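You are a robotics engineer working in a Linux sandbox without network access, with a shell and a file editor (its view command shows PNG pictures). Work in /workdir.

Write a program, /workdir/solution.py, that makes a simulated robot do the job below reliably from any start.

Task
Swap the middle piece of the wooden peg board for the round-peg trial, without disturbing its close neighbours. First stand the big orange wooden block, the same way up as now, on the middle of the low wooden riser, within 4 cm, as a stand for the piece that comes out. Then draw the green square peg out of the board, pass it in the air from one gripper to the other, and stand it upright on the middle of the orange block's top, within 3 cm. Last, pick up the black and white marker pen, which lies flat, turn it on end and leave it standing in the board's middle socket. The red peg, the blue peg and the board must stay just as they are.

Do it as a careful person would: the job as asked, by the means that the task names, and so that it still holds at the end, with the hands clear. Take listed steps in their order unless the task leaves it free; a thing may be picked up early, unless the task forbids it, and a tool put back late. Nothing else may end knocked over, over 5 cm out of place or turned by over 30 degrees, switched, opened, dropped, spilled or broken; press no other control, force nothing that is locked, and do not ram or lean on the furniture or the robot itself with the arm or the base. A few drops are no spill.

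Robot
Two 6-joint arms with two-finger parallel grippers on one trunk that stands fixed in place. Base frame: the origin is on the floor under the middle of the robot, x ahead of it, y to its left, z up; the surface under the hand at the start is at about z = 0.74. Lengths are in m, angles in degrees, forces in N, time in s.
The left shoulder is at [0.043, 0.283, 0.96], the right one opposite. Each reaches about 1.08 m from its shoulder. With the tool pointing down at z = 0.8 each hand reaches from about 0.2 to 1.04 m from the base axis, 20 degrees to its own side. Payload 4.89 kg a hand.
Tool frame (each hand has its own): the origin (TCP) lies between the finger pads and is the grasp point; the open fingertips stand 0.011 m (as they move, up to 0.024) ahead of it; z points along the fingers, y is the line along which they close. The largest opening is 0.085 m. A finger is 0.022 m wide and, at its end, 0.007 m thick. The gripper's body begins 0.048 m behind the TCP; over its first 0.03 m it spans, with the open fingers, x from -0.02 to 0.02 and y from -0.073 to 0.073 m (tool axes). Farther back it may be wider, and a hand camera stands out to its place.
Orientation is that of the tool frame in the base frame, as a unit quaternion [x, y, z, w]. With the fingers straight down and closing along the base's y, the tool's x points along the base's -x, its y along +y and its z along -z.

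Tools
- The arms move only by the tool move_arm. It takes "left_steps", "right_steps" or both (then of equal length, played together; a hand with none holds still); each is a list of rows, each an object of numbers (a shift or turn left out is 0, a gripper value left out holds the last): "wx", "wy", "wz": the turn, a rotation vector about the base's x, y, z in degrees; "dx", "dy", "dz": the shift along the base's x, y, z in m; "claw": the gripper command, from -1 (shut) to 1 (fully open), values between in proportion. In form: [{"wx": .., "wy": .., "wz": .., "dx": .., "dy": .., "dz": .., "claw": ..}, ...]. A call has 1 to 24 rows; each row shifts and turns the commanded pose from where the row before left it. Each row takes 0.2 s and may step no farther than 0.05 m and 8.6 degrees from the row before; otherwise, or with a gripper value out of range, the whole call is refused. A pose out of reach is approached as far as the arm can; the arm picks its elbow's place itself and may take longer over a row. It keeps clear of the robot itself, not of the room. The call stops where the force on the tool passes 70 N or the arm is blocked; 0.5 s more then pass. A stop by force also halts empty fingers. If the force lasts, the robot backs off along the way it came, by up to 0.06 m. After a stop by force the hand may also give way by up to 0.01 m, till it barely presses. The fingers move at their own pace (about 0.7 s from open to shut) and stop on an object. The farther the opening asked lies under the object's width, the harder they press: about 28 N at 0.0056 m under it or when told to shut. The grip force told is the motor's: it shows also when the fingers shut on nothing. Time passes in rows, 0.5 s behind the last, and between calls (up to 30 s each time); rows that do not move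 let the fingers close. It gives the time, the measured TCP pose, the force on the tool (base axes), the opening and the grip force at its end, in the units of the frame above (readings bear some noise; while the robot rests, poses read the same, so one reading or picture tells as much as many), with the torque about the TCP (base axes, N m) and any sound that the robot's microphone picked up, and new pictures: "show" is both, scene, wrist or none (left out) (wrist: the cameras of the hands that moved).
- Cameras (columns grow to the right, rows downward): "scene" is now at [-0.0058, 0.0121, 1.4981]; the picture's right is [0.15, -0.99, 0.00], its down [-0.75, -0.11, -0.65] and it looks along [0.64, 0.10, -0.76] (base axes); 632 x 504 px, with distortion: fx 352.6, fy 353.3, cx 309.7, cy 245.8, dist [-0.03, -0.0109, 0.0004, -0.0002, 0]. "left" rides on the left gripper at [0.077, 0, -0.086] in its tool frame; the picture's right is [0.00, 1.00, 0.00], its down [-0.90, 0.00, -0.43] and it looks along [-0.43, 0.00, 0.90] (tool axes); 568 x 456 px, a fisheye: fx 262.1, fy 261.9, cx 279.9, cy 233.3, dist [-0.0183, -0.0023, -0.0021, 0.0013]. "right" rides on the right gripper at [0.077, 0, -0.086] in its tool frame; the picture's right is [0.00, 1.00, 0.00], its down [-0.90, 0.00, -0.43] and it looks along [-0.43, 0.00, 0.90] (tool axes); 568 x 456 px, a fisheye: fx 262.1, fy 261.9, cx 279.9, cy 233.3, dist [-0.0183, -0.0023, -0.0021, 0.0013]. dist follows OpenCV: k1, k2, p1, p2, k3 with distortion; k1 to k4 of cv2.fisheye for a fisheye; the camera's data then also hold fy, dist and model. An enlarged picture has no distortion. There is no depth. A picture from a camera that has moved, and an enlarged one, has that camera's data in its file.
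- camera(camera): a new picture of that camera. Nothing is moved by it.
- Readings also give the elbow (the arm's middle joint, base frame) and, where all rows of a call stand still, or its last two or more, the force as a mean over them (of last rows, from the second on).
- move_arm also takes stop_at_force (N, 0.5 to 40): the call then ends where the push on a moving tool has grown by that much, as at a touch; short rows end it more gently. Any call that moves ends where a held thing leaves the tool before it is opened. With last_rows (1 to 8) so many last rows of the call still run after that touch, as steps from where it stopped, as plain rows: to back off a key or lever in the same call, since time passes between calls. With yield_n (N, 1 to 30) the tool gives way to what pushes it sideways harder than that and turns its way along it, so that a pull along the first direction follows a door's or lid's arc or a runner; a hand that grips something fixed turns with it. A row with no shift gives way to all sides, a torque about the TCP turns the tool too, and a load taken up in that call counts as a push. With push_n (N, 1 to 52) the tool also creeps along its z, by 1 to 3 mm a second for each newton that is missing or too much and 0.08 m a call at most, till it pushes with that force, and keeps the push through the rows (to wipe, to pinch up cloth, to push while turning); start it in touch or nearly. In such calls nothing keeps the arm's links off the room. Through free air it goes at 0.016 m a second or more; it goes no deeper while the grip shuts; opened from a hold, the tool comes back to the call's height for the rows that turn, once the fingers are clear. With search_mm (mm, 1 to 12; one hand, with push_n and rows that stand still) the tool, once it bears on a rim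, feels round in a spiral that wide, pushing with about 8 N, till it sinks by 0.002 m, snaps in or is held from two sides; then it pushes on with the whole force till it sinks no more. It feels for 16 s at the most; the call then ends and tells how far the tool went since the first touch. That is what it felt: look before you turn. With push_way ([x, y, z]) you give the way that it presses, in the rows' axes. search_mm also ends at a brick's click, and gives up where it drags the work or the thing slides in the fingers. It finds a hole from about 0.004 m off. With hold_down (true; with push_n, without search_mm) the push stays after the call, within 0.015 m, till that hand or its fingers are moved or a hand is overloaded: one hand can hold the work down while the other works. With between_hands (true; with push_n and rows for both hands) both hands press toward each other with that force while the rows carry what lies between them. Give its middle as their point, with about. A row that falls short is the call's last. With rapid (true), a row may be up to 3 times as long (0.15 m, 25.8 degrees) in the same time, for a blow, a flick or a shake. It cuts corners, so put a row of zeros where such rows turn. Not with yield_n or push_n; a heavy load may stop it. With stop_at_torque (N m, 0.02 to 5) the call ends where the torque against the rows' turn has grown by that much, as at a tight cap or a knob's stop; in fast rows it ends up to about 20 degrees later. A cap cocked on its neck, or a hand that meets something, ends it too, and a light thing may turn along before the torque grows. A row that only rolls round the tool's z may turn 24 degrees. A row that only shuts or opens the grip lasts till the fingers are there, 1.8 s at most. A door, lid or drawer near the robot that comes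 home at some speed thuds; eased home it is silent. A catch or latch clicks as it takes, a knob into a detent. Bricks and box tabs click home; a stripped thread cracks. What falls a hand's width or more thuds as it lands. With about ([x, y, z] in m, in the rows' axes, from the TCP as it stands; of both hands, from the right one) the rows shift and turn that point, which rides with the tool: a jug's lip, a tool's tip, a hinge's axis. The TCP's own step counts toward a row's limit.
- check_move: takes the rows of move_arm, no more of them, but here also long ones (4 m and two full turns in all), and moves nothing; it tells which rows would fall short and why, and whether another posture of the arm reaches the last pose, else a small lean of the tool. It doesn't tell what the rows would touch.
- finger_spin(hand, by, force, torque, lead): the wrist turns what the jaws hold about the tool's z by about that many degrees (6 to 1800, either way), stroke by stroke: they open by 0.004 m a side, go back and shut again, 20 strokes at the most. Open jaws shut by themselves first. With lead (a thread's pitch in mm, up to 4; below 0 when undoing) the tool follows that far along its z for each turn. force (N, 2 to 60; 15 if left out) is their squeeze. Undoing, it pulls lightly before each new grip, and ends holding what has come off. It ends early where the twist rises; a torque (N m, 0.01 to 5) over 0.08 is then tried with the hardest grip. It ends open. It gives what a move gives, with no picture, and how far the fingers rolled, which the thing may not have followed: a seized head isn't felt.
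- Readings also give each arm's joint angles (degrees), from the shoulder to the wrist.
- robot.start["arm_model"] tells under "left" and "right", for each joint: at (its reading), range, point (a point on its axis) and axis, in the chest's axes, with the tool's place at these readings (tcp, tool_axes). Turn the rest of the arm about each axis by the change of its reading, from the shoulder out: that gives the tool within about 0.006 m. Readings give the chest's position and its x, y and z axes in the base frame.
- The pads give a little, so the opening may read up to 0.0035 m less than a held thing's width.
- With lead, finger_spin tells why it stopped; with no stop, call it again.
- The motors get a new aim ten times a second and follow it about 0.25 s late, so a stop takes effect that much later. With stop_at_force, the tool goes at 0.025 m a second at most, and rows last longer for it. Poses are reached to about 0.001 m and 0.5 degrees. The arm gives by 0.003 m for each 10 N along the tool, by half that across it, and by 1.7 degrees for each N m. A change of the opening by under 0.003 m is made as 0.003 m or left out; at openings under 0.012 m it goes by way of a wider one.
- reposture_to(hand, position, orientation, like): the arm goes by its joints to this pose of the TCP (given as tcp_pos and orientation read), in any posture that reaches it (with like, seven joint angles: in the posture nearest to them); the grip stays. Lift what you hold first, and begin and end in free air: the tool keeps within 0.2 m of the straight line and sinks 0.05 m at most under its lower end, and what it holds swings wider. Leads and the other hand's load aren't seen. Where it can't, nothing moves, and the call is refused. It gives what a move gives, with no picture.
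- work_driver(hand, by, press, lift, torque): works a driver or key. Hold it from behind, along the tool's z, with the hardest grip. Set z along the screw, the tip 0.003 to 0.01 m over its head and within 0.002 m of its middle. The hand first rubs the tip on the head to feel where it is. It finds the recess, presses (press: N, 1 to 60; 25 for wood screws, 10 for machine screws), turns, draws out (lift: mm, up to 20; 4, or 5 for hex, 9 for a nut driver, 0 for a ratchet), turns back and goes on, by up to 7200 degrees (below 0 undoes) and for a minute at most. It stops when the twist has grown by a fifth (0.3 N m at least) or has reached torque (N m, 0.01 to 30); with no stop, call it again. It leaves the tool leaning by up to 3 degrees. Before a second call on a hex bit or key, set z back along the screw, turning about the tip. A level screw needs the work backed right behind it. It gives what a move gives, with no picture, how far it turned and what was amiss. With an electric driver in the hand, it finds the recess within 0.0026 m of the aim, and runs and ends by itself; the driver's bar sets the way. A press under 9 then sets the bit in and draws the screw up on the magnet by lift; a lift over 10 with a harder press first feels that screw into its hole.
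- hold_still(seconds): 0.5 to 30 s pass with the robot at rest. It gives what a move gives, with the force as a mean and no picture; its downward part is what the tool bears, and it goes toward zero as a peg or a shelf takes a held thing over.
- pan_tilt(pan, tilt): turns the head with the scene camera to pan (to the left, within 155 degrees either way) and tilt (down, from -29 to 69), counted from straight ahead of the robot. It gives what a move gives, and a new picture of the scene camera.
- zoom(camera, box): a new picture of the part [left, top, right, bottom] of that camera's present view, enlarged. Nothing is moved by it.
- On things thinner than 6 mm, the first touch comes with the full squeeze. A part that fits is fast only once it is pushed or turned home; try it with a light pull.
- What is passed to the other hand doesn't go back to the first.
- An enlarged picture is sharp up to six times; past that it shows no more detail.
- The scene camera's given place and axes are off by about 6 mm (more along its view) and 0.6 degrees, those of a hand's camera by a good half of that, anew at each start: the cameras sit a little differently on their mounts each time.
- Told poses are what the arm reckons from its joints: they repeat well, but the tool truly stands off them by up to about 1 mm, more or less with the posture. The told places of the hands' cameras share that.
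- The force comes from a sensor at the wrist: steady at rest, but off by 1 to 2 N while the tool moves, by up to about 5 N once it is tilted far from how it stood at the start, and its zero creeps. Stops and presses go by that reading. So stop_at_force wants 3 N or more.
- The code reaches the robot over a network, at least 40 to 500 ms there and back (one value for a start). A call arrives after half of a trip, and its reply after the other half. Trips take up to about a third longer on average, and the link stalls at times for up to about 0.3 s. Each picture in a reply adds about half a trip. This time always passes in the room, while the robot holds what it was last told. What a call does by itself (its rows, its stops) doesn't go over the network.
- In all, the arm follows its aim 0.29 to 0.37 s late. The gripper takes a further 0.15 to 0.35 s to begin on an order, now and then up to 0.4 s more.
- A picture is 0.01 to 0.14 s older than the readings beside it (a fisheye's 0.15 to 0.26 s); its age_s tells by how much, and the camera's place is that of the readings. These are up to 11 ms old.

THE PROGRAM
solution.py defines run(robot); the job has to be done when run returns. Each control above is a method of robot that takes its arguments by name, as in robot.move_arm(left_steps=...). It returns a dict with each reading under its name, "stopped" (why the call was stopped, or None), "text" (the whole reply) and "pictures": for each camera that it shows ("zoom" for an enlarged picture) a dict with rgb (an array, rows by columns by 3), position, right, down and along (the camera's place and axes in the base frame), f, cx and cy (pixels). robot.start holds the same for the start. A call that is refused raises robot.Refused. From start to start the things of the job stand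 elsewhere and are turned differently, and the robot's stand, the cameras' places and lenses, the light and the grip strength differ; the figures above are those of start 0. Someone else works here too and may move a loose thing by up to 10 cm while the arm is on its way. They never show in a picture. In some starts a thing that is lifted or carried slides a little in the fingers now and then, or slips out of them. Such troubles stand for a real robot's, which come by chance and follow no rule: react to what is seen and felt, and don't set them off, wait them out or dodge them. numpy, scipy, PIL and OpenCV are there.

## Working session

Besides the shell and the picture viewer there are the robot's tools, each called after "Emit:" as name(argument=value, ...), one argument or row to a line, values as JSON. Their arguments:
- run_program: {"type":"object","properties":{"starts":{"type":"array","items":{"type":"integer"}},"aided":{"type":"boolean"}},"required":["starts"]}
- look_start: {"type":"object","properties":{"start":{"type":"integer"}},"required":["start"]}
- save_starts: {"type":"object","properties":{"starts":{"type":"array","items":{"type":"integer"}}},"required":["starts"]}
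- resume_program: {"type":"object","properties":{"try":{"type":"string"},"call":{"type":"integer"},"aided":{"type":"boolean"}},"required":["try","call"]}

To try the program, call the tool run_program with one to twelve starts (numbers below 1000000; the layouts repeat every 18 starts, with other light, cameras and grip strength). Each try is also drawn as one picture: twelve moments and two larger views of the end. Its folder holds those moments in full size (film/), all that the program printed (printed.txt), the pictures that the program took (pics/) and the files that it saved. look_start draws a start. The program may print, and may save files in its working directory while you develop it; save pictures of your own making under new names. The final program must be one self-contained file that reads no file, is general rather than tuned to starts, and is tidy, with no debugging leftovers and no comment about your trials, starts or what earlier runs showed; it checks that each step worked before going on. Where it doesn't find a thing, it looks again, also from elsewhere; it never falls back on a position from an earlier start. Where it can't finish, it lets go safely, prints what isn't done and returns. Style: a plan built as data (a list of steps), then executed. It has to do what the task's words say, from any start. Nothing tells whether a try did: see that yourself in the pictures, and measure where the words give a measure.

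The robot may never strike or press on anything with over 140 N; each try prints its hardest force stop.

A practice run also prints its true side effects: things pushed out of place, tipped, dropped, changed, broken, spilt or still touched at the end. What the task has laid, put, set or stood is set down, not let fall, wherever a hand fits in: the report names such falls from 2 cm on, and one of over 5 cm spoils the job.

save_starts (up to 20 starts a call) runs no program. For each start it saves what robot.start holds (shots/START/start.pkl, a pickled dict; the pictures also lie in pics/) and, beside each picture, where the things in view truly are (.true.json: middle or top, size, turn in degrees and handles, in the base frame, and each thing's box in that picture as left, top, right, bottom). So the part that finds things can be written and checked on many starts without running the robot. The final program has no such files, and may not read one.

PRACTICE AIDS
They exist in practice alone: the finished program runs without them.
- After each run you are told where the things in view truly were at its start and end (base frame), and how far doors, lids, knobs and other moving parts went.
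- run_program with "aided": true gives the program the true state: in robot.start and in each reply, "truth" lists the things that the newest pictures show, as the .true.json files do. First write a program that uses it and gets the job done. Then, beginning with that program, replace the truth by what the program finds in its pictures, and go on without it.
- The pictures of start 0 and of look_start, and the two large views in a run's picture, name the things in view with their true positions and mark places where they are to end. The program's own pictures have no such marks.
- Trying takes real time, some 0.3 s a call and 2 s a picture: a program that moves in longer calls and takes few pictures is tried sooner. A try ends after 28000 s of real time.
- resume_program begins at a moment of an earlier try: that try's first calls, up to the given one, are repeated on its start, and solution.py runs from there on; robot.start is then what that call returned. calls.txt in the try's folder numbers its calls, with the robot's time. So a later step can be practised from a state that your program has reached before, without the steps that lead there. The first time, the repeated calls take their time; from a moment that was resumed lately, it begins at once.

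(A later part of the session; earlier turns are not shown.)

View /workdir/dev/sheet.png

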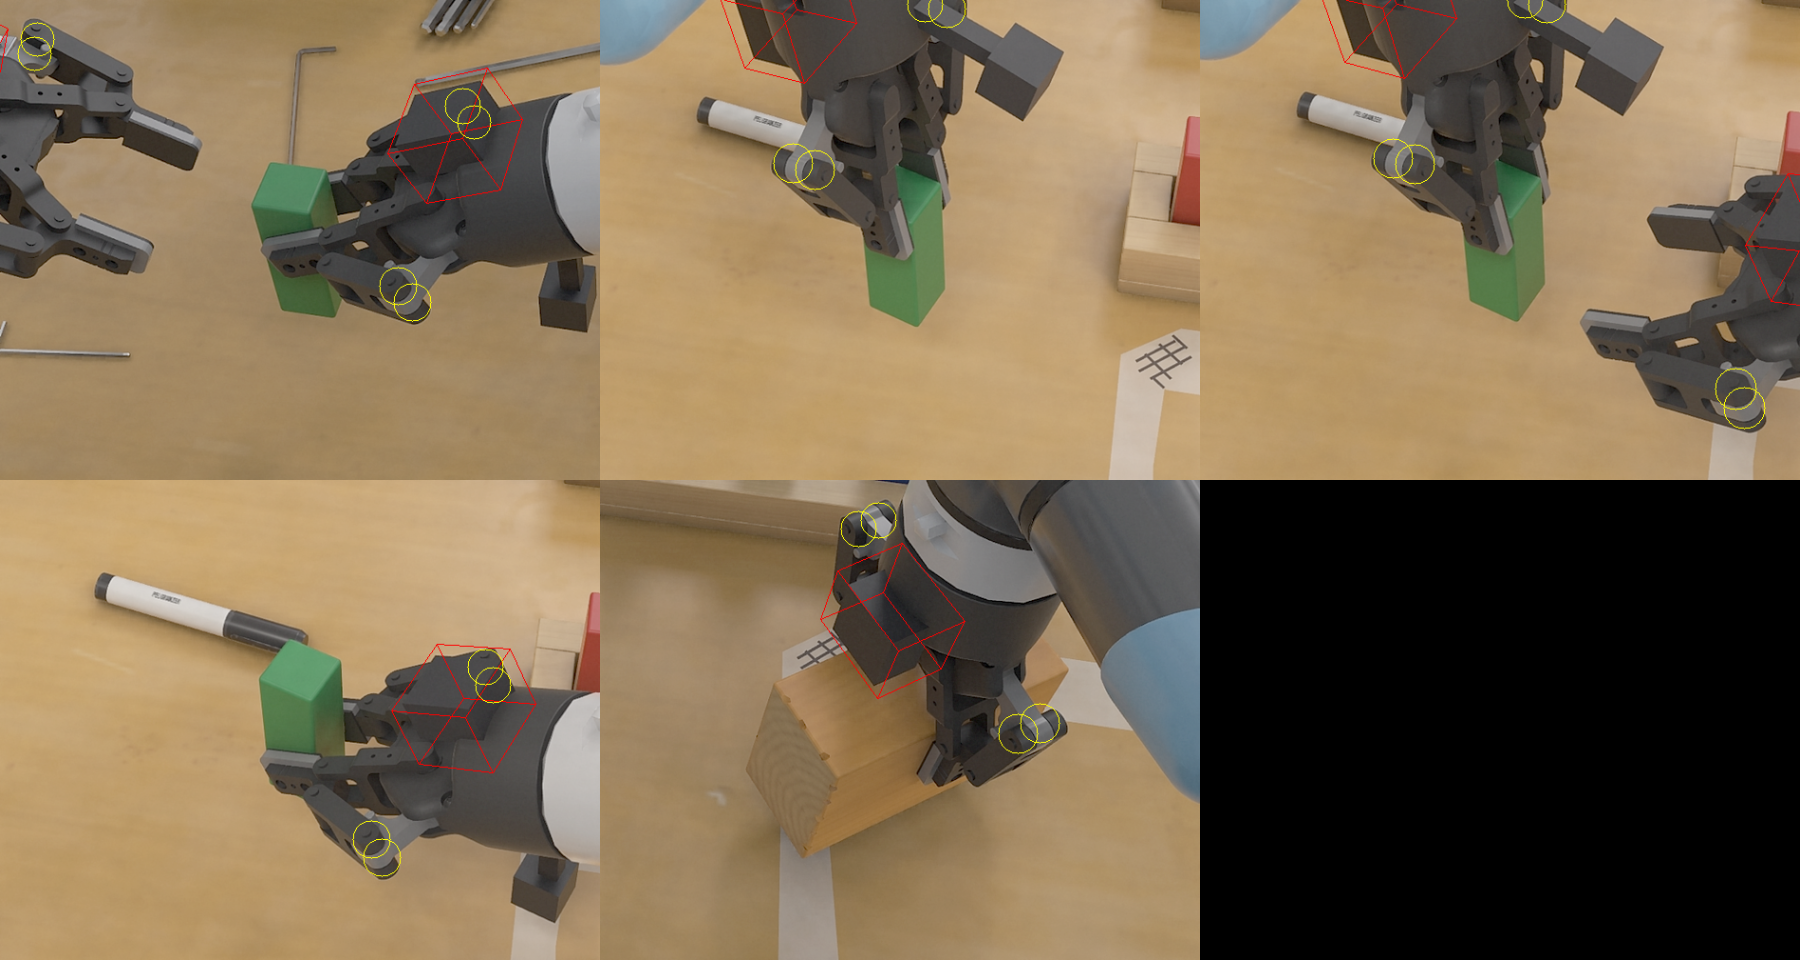

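```bash
cd /workdir && cat build.sh && wc -l parts/* && cat parts/10_geometry.py
```

```text
#!/bin/sh
cd /workdir
python3 - "$@" <<'PY'
import sys,glob
s="\n\n\n".join(open(f).read().strip("\n") for f in sorted(glob.glob("parts/*.py")))+"\n"
if sys.argv[1:]==["dev"]: s+=open("dev/hooks.py").read()
open("solution.py","w").write(s)
PY
  360 parts/10_geometry.py
  421 parts/20_vision.py
  198 parts/30_motion.py
  188 parts/35_seeing.py
  227 parts/40_grasps.py
  258 parts/50_steps.py
 1652 total
"""Peg-board swap: block onto the riser, green peg hand to hand onto the block, pen into the socket."""
from collections import Counter
from dataclasses import dataclass, field
from itertools import islice, product

import cv2
import numpy as np
from scipy.spatial.transform import Rotation

# ---------------------------------------------------------------- the things (sizes in m)

TABLE_Z = 0.74
SIZE = {
    "block": np.array([0.135, 0.055, 0.093]),
    "riser": np.array([0.487, 0.238, 0.073]),
    "board": np.array([0.220, 0.080, 0.042]),   # x runs from the red peg to the blue one
    "peg": np.array([0.030, 0.030, 0.085]),
    "pen": np.array([0.018, 0.018, 0.135]),     # z runs from the butt to the cap
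}
PEG_PITCH = 0.07
SOCKET_DEPTH = 0.03
HANDS = ("left", "right")
OTHER = {"left": "right", "right": "left"}
UP = np.array([0.0, 0.0, 1.0])


def size_of(name):
    return SIZE.get(name, SIZE["peg"])


class Trouble(Exception):
    """A step did not work out; thing names what has to be handled anew, if not the step's own thing."""

    def __init__(self, message, thing=None):
        super().__init__(message)
        self.thing = thing


# ---------------------------------------------------------------- poses as 4 x 4 matrices

def make_pose(rotation=None, position=(0, 0, 0)):
    pose = np.eye(4)
    if rotation is not None:
        pose[:3, :3] = rotation
    pose[:3, 3] = position
    return pose


def shift(x=0.0, y=0.0, z=0.0):
    return make_pose(position=(x, y, z))


def turn(axis, degrees):
    return make_pose(Rotation.from_euler(axis, degrees, degrees=True).as_matrix())


def twist(six):
    """Pose from three shifts and a rotation vector."""
    return make_pose(Rotation.from_rotvec(six[3:]).as_matrix(), six[:3])


def inverse(pose):
    return np.linalg.inv(pose)


def apply(pose, points):
    return points @ np.swapaxes(pose[..., :3, :3], -1, -2) + pose[..., None, :3, 3]


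def unit(vector):
    return vector / np.maximum(np.linalg.norm(vector, axis=-1, keepdims=True), 1e-12)


def ramp(values, low, high):
    return np.clip((values - low) / (high - low), 0, 1)


def gap(a, b):
    """Distance (m) and angle (degrees) between two poses."""
    angle = Rotation.from_matrix(a[:3, :3].T @ b[:3, :3]).magnitude()
    return np.linalg.norm(a[:3, 3] - b[:3, 3]), np.degrees(angle)


def heading(vector):
    return np.degrees(np.arctan2(vector[1], vector[0]))


def lean(pose):
    """Angle of a pose's z axis from the vertical, in degrees."""
    return np.degrees(np.arccos(np.clip(pose[2, 2], -1, 1)))


def upright(pose, height):
    """The pose set level, with its middle at the given height."""
    return shift(pose[0, 3], pose[1, 3], height) @ turn("z", heading(pose[:3, 0]))


def levelled(pose):
    """The pose turned as little as may be to set one of its axes vertical."""
    axis = np.argmax(np.abs(pose[2, :3]))
    rotation = Rotation.align_vectors([UP], [pose[:3, axis] * np.sign(pose[2, axis])])[0]
    return make_pose(rotation.as_matrix() @ pose[:3, :3], pose[:3, 3])


def half_height(pose, size):
    return np.abs(pose[2, :3]) @ size / 2


def beside(points, pose, size):
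    """How far points lie outside the outline of a box, seen from above."""
    flat = points[..., :3].copy()
    flat[..., 2] = pose[2, 3]
    return np.linalg.norm(np.maximum(np.abs(apply(inverse(pose), flat)) - size / 2, 0), axis=-1)


def grid(step, low, high):
    """Points over a rectangle, at height zero."""
    return np.stack(np.meshgrid(np.arange(low[0], high[0], step), np.arange(low[1], high[1], step), 0), -1).reshape(-1, 3)


TOOL_DOWN = np.diag([-1.0, 1.0, -1.0])


def tool_poses(coords):
    """Tool poses from rows of x, y, z, heading, roll, tilt.

    With a tilt above zero the fingers lean toward the heading and the camera is underneath."""
    coords = np.atleast_2d(coords)
    poses = np.tile(np.eye(4), (len(coords), 1, 1))
    angles = coords[:, 3:] * [1, 1, -1]
    poses[:, :3, :3] = Rotation.from_euler("ZXY", angles, degrees=True).as_matrix() @ TOOL_DOWN
    poses[:, :3, 3] = coords[:, :3]
    return poses


def tool_pose(position, toward=0.0, tilt=0.0):
    return tool_poses([*position, toward, 0.0, tilt])[0]


def tool_coords(pose):
    angles = Rotation.from_matrix(pose[:3, :3] @ TOOL_DOWN).as_euler("ZXY", degrees=True)
    return np.r_[pose[:3, 3], angles * [1, 1, -1]]


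def line(*coords):
    """Closely spaced tool poses along straight legs through the given tool coordinates."""
    rows = [coords[0]]
    for a, b in zip(coords, coords[1:]):
        count = max(np.linalg.norm(b[:3] - a[:3]) / 0.012, np.abs(b[3:] - a[3:]).max() / 4, 1)
        rows.extend(np.linspace(a, b, int(np.ceil(count)) + 1)[1:])
    return tool_poses(np.array(rows))


def straight(start, end):
    """The short straight path between two tool poses."""
    a, b = tool_coords(start), tool_coords(end)
    b[3:] = a[3:] + (b[3:] - a[3:] + 180) % 360 - 180
    return line(a, b)


# ---------------------------------------------------------------- arms

def fingertip(opening):
    """How far the fingertips stand ahead of the TCP; they swing on links 57 mm long."""
    return np.sqrt(0.057 ** 2 - (opening / 2 - 0.005) ** 2) - 0.033


def hand_balls(opening):
    """Balls (x, y, z, radius) in the tool frame that cover the gripper and its camera."""
    tip, half = fingertip(opening), opening / 2
    balls = [(0.083, 0, -0.099, 0.024), (0.055, 0, -0.12, 0.012), (0, 0, -0.112, 0.04), (0, 0, -0.145, 0.04)]
    for side in (-1, 1):
        balls += [(x, side * (half + 0.004), tip - back, 0.004)
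                  for x in (-0.007, 0.007) for back in (0.004, 0.018, 0.032)]
        balls += [(0, side * (half + 0.016), tip - 0.05, 0.015), (0, side * (0.03 + 0.55 * half), -0.068, 0.02),
                  (0, side * 0.02, -0.08, 0.022)]
    return np.array(balls)


def box_balls(size):
    """Balls (x, y, z, radius) that line the edges and faces of a box."""
    radius = min(size.min() / 2, 0.012)
    axes = [np.linspace(-s / 2 + radius, s / 2 - radius, int(np.ceil((s - 2 * radius) / 0.04)) + 1) for s in size]
    return np.array([(*point, radius) for point in product(*axes)])


class Arm:
    """Closed-form kinematics and a ball model of one six-joint arm, elbow up."""

    def __init__(self, hand, start):
        model = start["arm_model"][hand]
        points = np.array(model["point"]) + start["chest position"]
        across = np.array(model["axis"][1])

        def in_plane(a, b):
            return np.linalg.norm(np.cross(points[a] - points[b], across))

        self.side = 1.0 if hand == "left" else -1.0
        self.base = points[0]
        self.upper, self.fore = in_plane(3, 0), in_plane(4, 3)
        self.wrist = abs((points[6] - points[5]) @ model["axis"][5])
        self.offset = abs((points[5] - points[0]) @ across)
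        self.tool = abs((np.array(model["tcp"]) - model["point"][5]) @ model["axis"][6])
        self.limits = np.array(model["range"])[[0, 1, 3, 4, 5, 6]]

    def solve(self, poses):
        """Joint angles, and the places of the joints, for an array of tool poses; stretched if out of reach."""
        def dot(a, b):
            return (a * b).sum(-1)

        along = poses[:, :3, 2]
        centre = poses[:, :3, 3] - self.tool * along
        arm = centre - self.base
        skew = np.arcsin((self.offset / np.hypot(arm[:, 0], arm[:, 1])).clip(0, 1))
        q1 = np.arctan2(-self.side * arm[:, 1], arm[:, 0]) - skew
        ahead = np.stack([np.cos(q1), -self.side * np.sin(q1), 0 * q1], 1)
        inward = np.stack([-np.sin(q1), -self.side * np.cos(q1), 0 * q1], 1)
        q5 = np.arccos(dot(along, inward).clip(-1, 1))
        pitch = np.arctan2(-dot(along, ahead), -along[:, 2])
        link = np.cos(pitch)[:, None] * ahead - np.sin(pitch)[:, None] * UP
        wrist = centre - self.wrist * link
        x, z = dot(wrist - self.base, ahead), wrist[:, 2] - self.base[2]
        q3 = np.arccos(((x * x + z * z - self.upper ** 2 - self.fore ** 2) / (2 * self.upper * self.fore)).clip(-1, 1))
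        q2 = np.arctan2(x, z) - np.arctan2(self.fore * np.sin(q3), self.upper + self.fore * np.cos(q3))
        q4 = (q2 + q3 - pitch + 1.33) % (2 * np.pi) - 1.33
        tool_x = poses[:, :3, 0]
        q6 = -self.side * np.arctan2(dot(np.cross(-link, tool_x), along), dot(-link, tool_x))
        elbow = self.base + self.upper * (np.sin(q2)[:, None] * ahead + np.cos(q2)[:, None] * UP)
        places = dict(inward=inward, elbow=elbow, wrist=wrist, link=link, centre=centre, along=along)
        return np.degrees(np.stack([q1, q2, q3, q4, q5, q6], 1)), places

    def slack(self, poses):
        """Degrees left to the nearest joint limit, stretched elbow or straight wrist; below 0 if none."""
        angles = self.solve(poses)[0]
        room = np.minimum(angles - self.limits[:, 0], self.limits[:, 1] - angles).min(1)
        return np.minimum.reduce([room, angles[:, 2] - 10, angles[:, 4] - 12, 165 - angles[:, 4]])

    def link_balls(self, poses):
        """Balls over the shoulder with the upper arm, over the forearm, and over the wrist."""
        def rod(a, b, radius, count):
            share = np.linspace(0, 1, count)[None, :, None]
            points = a[:, None] * (1 - share) + b[:, None] * share
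            return np.concatenate([points, np.full((*points.shape[:2], 1), radius)], 2)

        places = self.solve(poses)[1]
        inward, elbow, wrist, centre = (places[k] for k in ("inward", "elbow", "wrist", "centre"))
        base = np.broadcast_to(self.base, elbow.shape)
        fore_end = wrist - (self.offset - 0.007) * inward
        upper = np.concatenate([rod(base - 0.14 * UP, base + 0.01 * UP, 0.068, 3),
                                rod(base + 0.14 * inward, elbow + 0.14 * inward, 0.066, 7)], 1)
        fore = np.concatenate([rod(elbow, elbow + 0.05 * inward, 0.062, 2), rod(elbow, fore_end, 0.046, 8)], 1)
        wrists = np.concatenate([rod(fore_end + 0.06 * inward, wrist - 0.02 * places["link"], 0.048, 2),
                                 rod(centre - 0.02 * places["along"], centre + 0.06 * places["along"], 0.046, 3)], 1)
        return upper, fore, wrists


def placed(poses, balls):
    """Balls of the tool frame at each of the tool poses."""
    points = apply(poses, balls[:, :3])
    return np.concatenate([points, np.broadcast_to(balls[:, 3:], (*points.shape[:2], 1))], 2)


def ball_gap(a, b):
    """Smallest gap between two sets of balls, for each pose."""
    apart = np.linalg.norm(a[:, :, None, :3] - b[:, None, :, :3], axis=3)
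    return (apart - a[:, :, None, 3] - b[:, None, :, 3]).min((1, 2))


def box_gap(balls, pose, size):
    outside = np.maximum(np.abs(apply(inverse(pose), balls[..., :3])) - size / 2, 0)
    return (np.linalg.norm(outside, axis=-1) - balls[..., 3]).min(1)


HEAD_POST = np.array([[(-0.05, 0, z, 0.07) for z in np.arange(0.8, 1.6, 0.08)]])
BASE_PLATE = (shift(0.02, 0, 0.76), np.array([0.31, 1.16, 0.08]))
LINK_MARGIN = 0.02


@dataclass
class Space:
    """What one arm has to keep clear of, and what it carries."""
    arm: Arm
    opening: float
    boxes: list                     # (pose, size) of the things that stand about
    walls: list                     # the same for what cannot be passed over
    other_arm: np.ndarray           # balls
    load: np.ndarray = None         # balls of the held thing in the tool frame
    hazards: list = ()              # (weight, pose, size) of what a falling load should not hit

    def tool_balls(self):
        balls = hand_balls(self.opening)
        return balls if self.load is None else np.vstack([balls, self.load])

    def clearance(self, poses):
        """The least gap (m) between the arm and anything else, at each tool pose."""
        upper, fore, wrists = self.arm.link_balls(poses)
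        tool = placed(poses, self.tool_balls())
        links = np.concatenate([fore, wrists], 1) + [0, 0, 0, LINK_MARGIN]
        moving = np.concatenate([tool, links], 1)
        gaps = [(links[..., 2] - links[..., 3]).min(1) - TABLE_Z - 0.02,
                ball_gap(np.concatenate([tool, wrists], 1), upper) - 0.01, ball_gap(tool, fore),
                ball_gap(np.concatenate([moving, upper], 1), HEAD_POST)]
        gaps += [box_gap(moving, pose, size) for pose, size in [*self.boxes, BASE_PLATE]]
        whole = np.concatenate([moving, upper], 1)
        gaps += [box_gap(whole, pose, size) for pose, size in self.walls]
        gaps.append(ball_gap(whole, self.other_arm) - 0.01)
        return np.min(gaps, 0)

    def free(self, path, margin):
        """Whether the arm can follow a path smoothly, with that much clearance."""
        jump = np.abs(np.diff(self.arm.solve(path)[0], axis=0)).max(initial=0)
        return jump <= 25 and self.arm.slack(path).min() >= 0 and self.clearance(path).min() >= margin

    def lifted(self, path, margin):
        """The path raised just as far as the tool needs to pass over the table and what is on it."""
        balls = placed(path, self.tool_balls())
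        ground = np.full(balls.shape[:2], TABLE_Z)
        for pose, size in self.boxes:
            over = beside(balls, pose, size) < balls[..., 3] + margin
            ground = np.where(over, np.maximum(ground, pose[2, 3] + half_height(pose, size)), ground)
        need = (ground + margin + balls[..., 3] - balls[..., 2]).max(1).clip(0)
        steps = np.abs(np.subtract.outer(np.arange(len(path)), np.arange(len(path))))
        raised = path.copy()
        raised[:, 2, 3] += (need[None] - 0.012 * np.maximum(steps - 1, 0)).max(1)
        return np.concatenate([straight(path[0], raised[0]), raised, straight(raised[-1], path[-1])])

    def risk(self, stations):
        """How long a detour (m) is worth making to keep the load from passing over or near the hazards."""
        if self.load is None:
            return 0.0
        balls = placed(line(*stations), self.load)
        return sum(weight * (ramp((balls[..., 3] - beside(balls, pose, size)).max(1), -0.11, 0) ** 3).sum()
                   for weight, pose, size in self.hazards)

    def hides(self, pose, eye, points):
        """Whether the arm, or the body of its gripper, is in the line of sight from an eye to the points."""
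        gripper = placed(pose[None], hand_balls(self.opening))
        balls = np.concatenate([*self.arm.link_balls(pose[None]), gripper], 1)[0]
        balls = balls[balls[:, 3] > 0.01]
        sight = np.linspace(points, np.broadcast_to(eye, points.shape), 60).reshape(-1, 1, 3)
        return (np.linalg.norm(sight - balls[:, :3], axis=2) < balls[:, 3] + 0.01).any()

    def routes(self, start, goal, margin):
        """Free paths between two tool poses, straight or by way of one more, the shortest and safest first."""
        a, b = tool_coords(start), tool_coords(goal)
        ends = np.array([start, goal])
        change = np.diff(self.arm.solve(ends)[0], axis=0)[0]
        b[3] += 360 * np.round((a[3] + self.arm.side * (change[5] - change[0]) - b[3]) / 360)
        ways = [(np.linalg.norm(b[:3] - a[:3]) - 0.01, (a, b))]
        for spot, rise, share in product(grid(0.08, (0.34, -0.45), (0.85, 0.7)), (0, 0.15), (0.5, 0, 1)):
            via = a + share * (b - a)
            via[:3] = spot + (min(a[2], b[2]) + rise) * UP
            legs = np.linalg.norm(via[:3] - a[:3]) + np.linalg.norm(b[:3] - via[:3])
            ways.append((legs + 4 * rise + 0.3 * abs(share - 0.5), (a, via, b)))
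        clearance = min(self.clearance(ends).min() - 0.002, 0.012)
        for _, stations in sorted(ways, key=lambda way: way[0] + self.risk(way[1]))[:400]:
            path = self.lifted(line(*stations), margin)
            eased = 1 + np.argmax(self.arm.slack(path[1:9]) >= 0)   # the arm may have to leave a tight posture first
            if self.free(path[eased:], clearance):
                yield path
```

```bash
cd /workdir && cat parts/30_motion.py
```

```text
# ---------------------------------------------------------------- moving the arms

WIDE = 0.085
CLEARANCE = 0.03        # how high a hand and its load pass over what is below them
HAZARDS = {"red": 0.2, "blue": 0.2, "riser": 0.04}     # what a load is kept away from, and how much so
REST = {"left": tool_pose((0.45, 0.58, 1.10)), "right": tool_pose((0.39, -0.50, 1.10))}


def calls_along(path, pace, gentle=True):
    """Split a path into move_arm calls: lists of poses one row apart, each call eased in and out."""
    moves = np.linalg.norm(np.diff(path[:, :3, 3], axis=0), axis=1)
    turns = Rotation.from_matrix(path[1:, :3, :3] @ np.swapaxes(path[:-1, :3, :3], 1, 2)).as_rotvec()
    effort = np.r_[0, np.cumsum(np.maximum(moves / pace, np.linalg.norm(turns, axis=1) / min(0.12, 4 * pace)) + 1e-9)]
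    calls = int(np.ceil(effort[-1] / 20))
    count = int(np.ceil(effort[-1] / calls))
    speeds = np.r_[0.3, 0.7, np.ones(count - 1), 0.7, 0.3] if gentle and count > 1 else np.ones(count)
    for call in range(calls):
        marks = (call + np.cumsum(speeds) / speeds.sum()) * effort[-1] / calls
        index = np.clip(np.searchsorted(effort, marks) - 1, 0, len(moves) - 1)
        share = ((marks - effort[index]) / (effort[index + 1] - effort[index]))[:, None]
        poses = path[index].copy()
        poses[:, :3, 3] += share * (path[index + 1, :3, 3] - path[index, :3, 3])
        poses[:, :3, :3] = Rotation.from_rotvec(share * turns[index]).as_matrix() @ poses[:, :3, :3]
        yield poses


def rows_through(start, poses):
    rows = []
    for last, pose in zip([start, *poses], poses):
        spin = Rotation.from_matrix(pose[:3, :3] @ last[:3, :3].T).as_rotvec(degrees=True)
        rows.append(dict(zip(("dx", "dy", "dz", "wx", "wy", "wz"), map(float, np.r_[pose[:3, 3] - last[:3, 3], spin]))))
    return rows


class Body:
    """The robot, with what is known of the things around it and in its hands."""

    def __init__(self, robot):
        self.robot = robot
        self.reading = dict(robot.start)
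        self.arms = {hand: Arm(hand, robot.start) for hand in HANDS}
        self.at = {}        # name -> pose of a thing that stands or lies somewhere
        self.held = {}      # hand -> (name, pose of the thing in the tool frame)
        self.lost = {}      # name -> pose in which a thing slipped out of the fingers
        self.walls = []     # (pose, size) of the rooms that the arms keep out of
        self.moved = False  # whether an arm may still be settling

    def call(self, control, **arguments):
        try:
            reply = getattr(self.robot, control)(**arguments)
        except self.robot.Refused as refusal:
            raise Trouble(f"{control} was refused: {refusal}") from None
        self.reading.update(reply)
        return reply

    def tcp(self, hand):
        rotation = Rotation.from_quat(self.reading[hand + "_orientation"]).as_matrix()
        return make_pose(rotation, self.reading[hand + "_tcp_pos"])

    def opening(self, hand):
        return self.reading[hand + "_gripper_width"]

    def holder(self, name):
        return next((hand for hand, (held, _) in self.held.items() if held == name), None)

    def where(self, name):
        hand = self.holder(name)
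        return self.tcp(hand) @ self.held[hand][1] if hand else self.at[name]

    def room_around(self, points):
        """How far points are from the nearest thing, seen from above."""
        return np.min([beside(points, pose, size_of(name)) for name, pose in self.at.items()], 0)

    def load(self, hand):
        """Balls over what a hand holds, in its tool frame."""
        name, inside = self.held[hand]
        return placed(inside[None], box_balls(size_of(name)))[0]

    def arm_balls(self, hand, tcp):
        """Balls over a whole arm with its gripper, at the given tool pose."""
        gripper = placed(tcp[None], hand_balls(self.opening(hand)))
        return np.concatenate([*self.arms[hand].link_balls(tcp[None]), gripper], 1)

    def space(self, hand, opening=None, touching=(), alone=False):
        """The room of one arm. The things in touching are no obstacles; if alone, the other arm will have made way."""
        other = OTHER[hand]
        boxes = [(pose, size_of(name)) for name, pose in self.at.items() if name not in touching]
        other_arm = self.arm_balls(other, REST[other] if alone else self.tcp(other))
        if other in self.held and not alone:
            other_arm = np.hstack([other_arm, placed(self.tcp(other)[None], self.load(other))])
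        space = Space(self.arms[hand], self.opening(hand) if opening is None else opening, boxes, self.walls, other_arm)
        if hand in self.held and self.held[hand][0] not in touching:
            space.load = self.load(hand)
            space.hazards = [(weight, self.at[name], size_of(name)) for name, weight in HAZARDS.items()]
        return space

    def settle(self):
        if self.moved:
            self.moved = False
            self.call("hold_still", seconds=0.5)
            self.check_hold()

    def check_hold(self, earlier=()):
        """Notice a lost load; earlier tells where a moving hand was a moment ago."""
        for hand, (name, inside) in list(self.held.items()):
            if self.opening(hand) < size_of(name).min() * 0.6:
                del self.held[hand]
                self.lost[name] = dict(earlier).get(hand, self.tcp(hand)) @ inside
                raise Trouble(f"the {name} slipped out of the {hand} hand")

    def move(self, hand, rows, **options):
        self.moved = True
        return self.call("move_arm", **{hand + "_steps": rows}, **options)["stopped"]

    def follow(self, hand, path, pace, guard=None):
        """Play a path; returns True if a block, or a touch harder than the guard (N), ended it."""
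        options = {"stop_at_force": guard} if guard else {}
        for poses in calls_along(path, pace, gentle=not guard):
            stopped = self.move(hand, rows_through(self.tcp(hand), poses), **options)
            earlier = poses[max(self.progress(hand, poses) - 4, 0)]
            if stopped or gap(self.tcp(hand), poses[-1])[0] > 0.004:
                self.call("hold_still", seconds=0.5)
            self.check_hold({hand: earlier})
            if stopped:
                return True
            distance, angle = gap(self.tcp(hand), poses[-1])
            if distance > 0.005 or angle > 2.5:
                raise Trouble(f"the {hand} arm fell short of its path")
        return False

    def progress(self, hand, poses):
        """The index of the pose that the tool is nearest to."""
        return int(np.argmin(np.linalg.norm((poses - self.tcp(hand))[:, :3] * [0.1, 0.1, 0.1, 1], axis=(1, 2))))

    def slide(self, hand, goal, pace=0.015, guard=None):
        """Move the tool straight to a pose; returns True if it felt the touch that it was guarded for."""
        stopped = self.follow(hand, straight(self.tcp(hand), goal), pace, guard)
        if stopped and not guard:
            raise Trouble(f"the {hand} arm was stopped")
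        return stopped

    def travel(self, hand, path):
        """Follow a route. If something unseen is in the way, back off and keep clear of that spot from then on."""
        if self.follow(hand, path, 0.028 if hand in self.held else 0.04):
            self.walls.append((shift(*self.tcp(hand)[:3, 3]), np.array([0.02, 0.02, 0.2])))
            back = path[:self.progress(hand, path) + 1][:-14:-1]
            self.follow(hand, np.array([self.tcp(hand), *back]), 0.015)
            raise Trouble(f"the {hand} arm met something in its way")

    def in_reach(self, hand, path):
        samples = path[np.linspace(0, len(path) - 1, min(len(path), 25)).astype(int)[1:]]
        rows = rows_through(self.tcp(hand), samples)
        return "would fall short" not in self.call("check_move", **{hand + "_steps": rows})["text"]

    def route(self, hand, goal):
        """A free path for the tool to a pose; the other arm makes way if it has to."""
        for path in islice(self.space(hand).routes(self.tcp(hand), goal, CLEARANCE), 12):
            if self.in_reach(hand, path):
                return path
        other = OTHER[hand]
        if goal is REST[hand] or other in self.held or gap(self.tcp(other), REST[other])[0] < 0.02:
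            raise Trouble(f"the {hand} arm has no free route")
        self.go(other, REST[other])
        return self.route(hand, goal)

    def go(self, hand, goal):
        distance, angle = gap(self.tcp(hand), goal)
        if distance > 0.003 or angle > 1:
            self.travel(hand, self.route(hand, goal))

    def rest(self, hands=HANDS):
        """Take the empty hands out of the way and out of the scene camera's view."""
        for hand in sorted(hands, key=lambda hand: -self.tcp(hand)[2, 3]):
            if hand not in self.held:
                self.go(hand, REST[hand])

    def set_fingers(self, hand, opening):
        self.move(hand, [{"claw": float(np.clip(2 * opening / WIDE - 1, -1, 1))}])

    def grasp(self, hand, name):
        """Shut the fingers on a thing; True if they stop at its width."""
        self.set_fingers(hand, 0)
        self.settle()
        if abs(self.opening(hand) - size_of(name).min() + 0.001) > 0.0045:
            return False
        inside = inverse(self.tcp(hand)) @ self.where(name)
        inside[1, 3] = 0.0
        self.held[hand] = (name, inside)
        self.at.pop(name, None)
        return True

    def release(self, hand, opening):
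        name, inside = self.held.pop(hand)
        if not self.holder(name):
            self.at[name] = self.tcp(hand) @ inside
        self.set_fingers(hand, opening)
```

```bash
cd /workdir && cat parts/50_steps.py
```

```text
# ---------------------------------------------------------------- the steps

TOUCH_N = 4.0
LOOSE_GRIP = 0.01       # a thing that has slid this far in the fingers is gripped anew
NEAR_ENOUGH = {"block": 0.03, "green": 0.022, "pen": 0.025}
MOST_SETBACKS = 8       # for each thing


def make_room(job, _):
    """Draw the hands in before they swing aside, and see how far the table reaches."""
    for hand in HANDS:
        job.go(hand, shift(x=min(0.42 - job.tcp(hand)[0, 3], 0)) @ job.tcp(hand))
    job.rest()
    job.table = job.scene()
    job.fence_off()


def survey(job, _):
    """Find the things, and learn from the red and blue pegs how each camera sits on its mount."""
    for name in ("board", "riser", "block"):
        job.find(name, UNSURE_HEIGHT)
    job.at["green"] = in_socket(job.at["board"], "green")
    views = job.close_up(job.at["board"], 0.14)
    for hand in HANDS:
        for pose in job.viewpoints(hand, job.at["green"][:3, 3] + 0.02 * UP, 3):
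            job.go(hand, pose)
            views.append(job.view(hand))
        job.rest()
    for spread in (0.009, 0.004, 0.002):
        fits = [track(LOOKS["board"], job.at["board"], [view], spread, UNSURE_HEIGHT) for view in views]
        fits = [fit for fit in fits if fit.match > 0.5]
        if len(fits) < 3:
            raise Trouble("the board's pegs do not show clearly")
        job.note("board", calibrate(job.at["board"], fits))
    job.at["green"] = in_socket(job.at["board"], "green")
    job.find("riser")
    job.spot("pen", [job.scene()], TABLE)


def aim(job, name):
    """Bring an open hand over a thing, following it until it keeps still; returns the grip."""
    grip = job.choose_grip(name)
    for _ in range(8):
        job.rest([OTHER[grip.hand]])
        job.set_fingers(grip.hand, grip.opening)
        job.go(grip.hand, raised(grip.pose, HOVER))
        before = job.at[name]
        if not job.spot_again(name, [job.view(grip.hand)]):
            raise Trouble(f"the {name} is not where it was")
        distance, angle = gap(before, job.at[name])
        grip.pose = job.at[name] @ inverse(before) @ grip.pose
        if distance > 0.015 or angle > 8:
            grip = job.choose_grip(name)
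        elif distance < 0.004 and angle < 3:
            job.slide(grip.hand, raised(grip.pose, 0.04))
            if job.still_there(name, grip.hand):
                return grip
            job.slide(grip.hand, raised(grip.pose, HOVER))
    raise Trouble(f"the {name} does not keep still")


def set_down(job, hand, depth):
    """Lower a held thing until it touches, let go and withdraw."""
    name = job.held[hand][0]
    job.slide(hand, raised(job.tcp(hand), -depth), 0.003, TOUCH_N)
    job.release(hand, OPENING[name])
    job.slide(hand, withdrawn(name, job.tcp(hand)))


def put_aside(job, hand):
    job.go(hand, raised(job.choose_spot(hand), CLEARANCE))
    set_down(job, hand, 2 * CLEARANCE)


def pick(job, name):
    if job.holder(name):
        return
    for hand in list(job.held):
        put_aside(job, hand)
    job.rest()
    job.find(name)
    grip = aim(job, name)
    hand, lift = grip.hand, CLEARANCE + 0.025 * job.in_board(name)
    if job.slide(hand, grip.pose, 0.005, guard=6) or not job.grasp(hand, name):
        job.set_fingers(hand, grip.opening)
        job.slide(hand, raised(job.tcp(hand), HOVER))
        raise Trouble(f"the fingers missed the {name}")
    job.slide(hand, raised(job.tcp(hand), lift), 0.008)
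    slid = job.check_grip(hand)
    if grip.makeshift:
        put_aside(job, hand)
        raise Trouble(f"the {name} lay awkwardly and has been shifted")
    if slid > LOOSE_GRIP:
        set_down(job, hand, lift)
        raise Trouble(f"the {name} slid in the fingers")


def hand_over(job, name):
    giver = job.holder(name)
    taker = OTHER[giver]
    if giver == job.taker:
        return
    job.rest()
    job.go(giver, job.choose_meeting(giver))
    job.check_grip(giver)
    job.set_fingers(taker, OPENING[name])
    for _ in range(4):
        job.go(taker, taking_grip(job.where(name), job.tcp(giver)) @ APPROACH)
        if job.check_grip(giver, [taker]) < 0.005:
            break
    if job.slide(taker, taking_grip(job.where(name), job.tcp(giver)), 0.005, guard=6) or not job.grasp(taker, name):
        job.set_fingers(taker, OPENING[name])
        job.slide(taker, job.tcp(taker) @ APPROACH)
        raise Trouble("the second hand missed the peg")
    job.release(giver, OPENING[name])
    job.taker = taker
    job.slide(giver, job.tcp(giver) @ APPROACH)
    job.rest()
    job.check_grip(taker)


def carry(job, name, goal):
    """Carry a held thing low, and see that it is still well held before it has to rise."""
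    hand = job.holder(name)
    path = job.route(hand, goal)
    rise = np.argmax(path[:, 2, 3] > path[0, 2, 3] + 0.015) - 2
    if name == "block" and rise > 6:
        job.travel(hand, path[:rise])
        if job.check_grip(hand) > LOOSE_GRIP:
            put_aside(job, hand)
            raise Trouble(f"the {name} slid in the fingers")
        path = path[rise - 1:]
    job.travel(hand, path)


def check_standing(job, name):
    """Judge, from where it was last seen, whether a thing stands at its place."""
    offset = (job.at[name] - job.place_of(name))[:3, 3]
    slant = lean(end_down(job.at[name], make_pose(TOOL_DOWN)) if name == "pen" else job.at[name])
    if np.linalg.norm(offset) > NEAR_ENOUGH[name] or abs(offset[2]) > 0.01 or slant > 15:
        job.placed.discard(name)
        raise Trouble(f"the {name} does not stand at its place", name)
    job.placed.add(name)


def confirm(job, name, hand_views=()):
    """Look at the place where a thing should stand, and elsewhere if it does not show there."""
    if not job.shows(name, [*hand_views, *job.close_up(job.place_of(name), 0.12)]):
        job.placed.discard(name)
        job.rest()
        job.find(name)
    check_standing(job, name)


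def put(job, name):
    hand, height = job.holder(name), PAUSE_HEIGHT[name]
    if name == "green":
        views = job.close_up(job.at["block"], 0.16)
        if not job.shows("block", views) and job.spot_again("block", views):
            check_standing(job, "block")
    pose = job.choose_place(name)
    carry(job, name, raised(pose, height))
    for _ in range(4):
        job.check_grip(hand)
        thing, place = end_down(job.where(name), job.tcp(hand)), job.place_of(name)
        pose = upright(shift(*place[:3, 3]) @ make_pose(thing[:3, :3]), place[2, 3]) @ inverse(thing) @ job.tcp(hand)
        distance, angle = gap(raised(pose, height), job.tcp(hand))
        if distance < 0.004 and angle < 2.5:
            break
        if ease(job.space(hand, OPENING[name], (name,)), [*descent(pose, height), withdrawn(name, pose)]) is None:
            pose = job.choose_place(name)
        job.go(hand, raised(pose, height))
    job.slide(hand, raised(pose, height))
    touched = (job.slide(hand, raised(pose, 0.008), 0.004, TOUCH_N)
               or job.slide(hand, raised(pose, -0.012), 0.001, TOUCH_N))
    if not touched or job.tcp(hand)[2, 3] - pose[2, 3] > 0.02:
        job.slide(hand, raised(pose, height))
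        raise Trouble(f"the {name} did not touch down where it should")
    job.release(hand, OPENING[name])
    job.at[name] = levelled(job.at[name])
    job.at[name][2, 3] = job.place_of(name)[2, 3]
    job.slide(hand, withdrawn(name, job.tcp(hand)), 0.01)
    confirm(job, name, [job.view(hand)])


def finish(job, _):
    """The peg, standing at its height over the riser, also vouches for the block under it."""
    job.rest()
    for name in ("green", "pen"):
        confirm(job, name)


@dataclass(frozen=True)
class Step:
    title: str
    action: callable
    thing: str = None


PLAN = [
    Step("take the arms out of the view", make_room),
    Step("find the things and calibrate the cameras", survey),
    Step("pick up the orange block", pick, "block"),
    Step("stand the block on the middle of the riser", put, "block"),
    Step("draw the green peg out of the board", pick, "green"),
    Step("pass the peg to the other gripper", hand_over, "green"),
    Step("stand the peg on the middle of the block", put, "green"),
    Step("pick up the marker pen", pick, "pen"),
    Step("stand the pen in the middle socket", put, "pen"),
    Step("take the hands clear and check the result", finish),
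]


def back_off(job):
    """Lift the empty hands away from whatever they are near."""
    for hand in HANDS:
        tcp, space = job.tcp(hand), job.space(hand)
        ways = [pose for pose in (tcp @ shift(z=-0.06), raised(tcp, 0.04)) if space.free(pose[None], 0.003)]
        if hand not in job.held and tcp[2, 3] < 1.0 and ways:
            job.slide(hand, ways[0])
    job.rest()


def let_go(job):
    for hand in list(job.held):
        put_aside(job, hand)
    back_off(job)


def attempt(action, *arguments):
    """Run an action; returns the trouble that it met, if any."""
    try:
        action(*arguments)
    except Trouble as trouble:
        return trouble
    return None


def run(robot):
    job, index, setbacks = Job(robot), 0, Counter()
    while index < len(PLAN):
        step = PLAN[index]
        job.setbacks = setbacks[step.thing]
        trouble = None if step.thing in job.placed else attempt(step.action, job, step.thing)
        if trouble is None:
            index += 1
            continue
        thing = trouble.thing or step.thing
        print(f"{step.title}: {trouble}")
        setbacks[thing] += 1
        if setbacks[thing] > MOST_SETBACKS:
            attempt(let_go, job)
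            print("Not done:", "; ".join(step.title for step in PLAN[index:] if step.thing not in job.placed))
            return
        attempt(back_off, job)
        if thing and not job.holder(thing):
            index = [step.thing for step in PLAN].index(thing)
    print("The job is done.")
```

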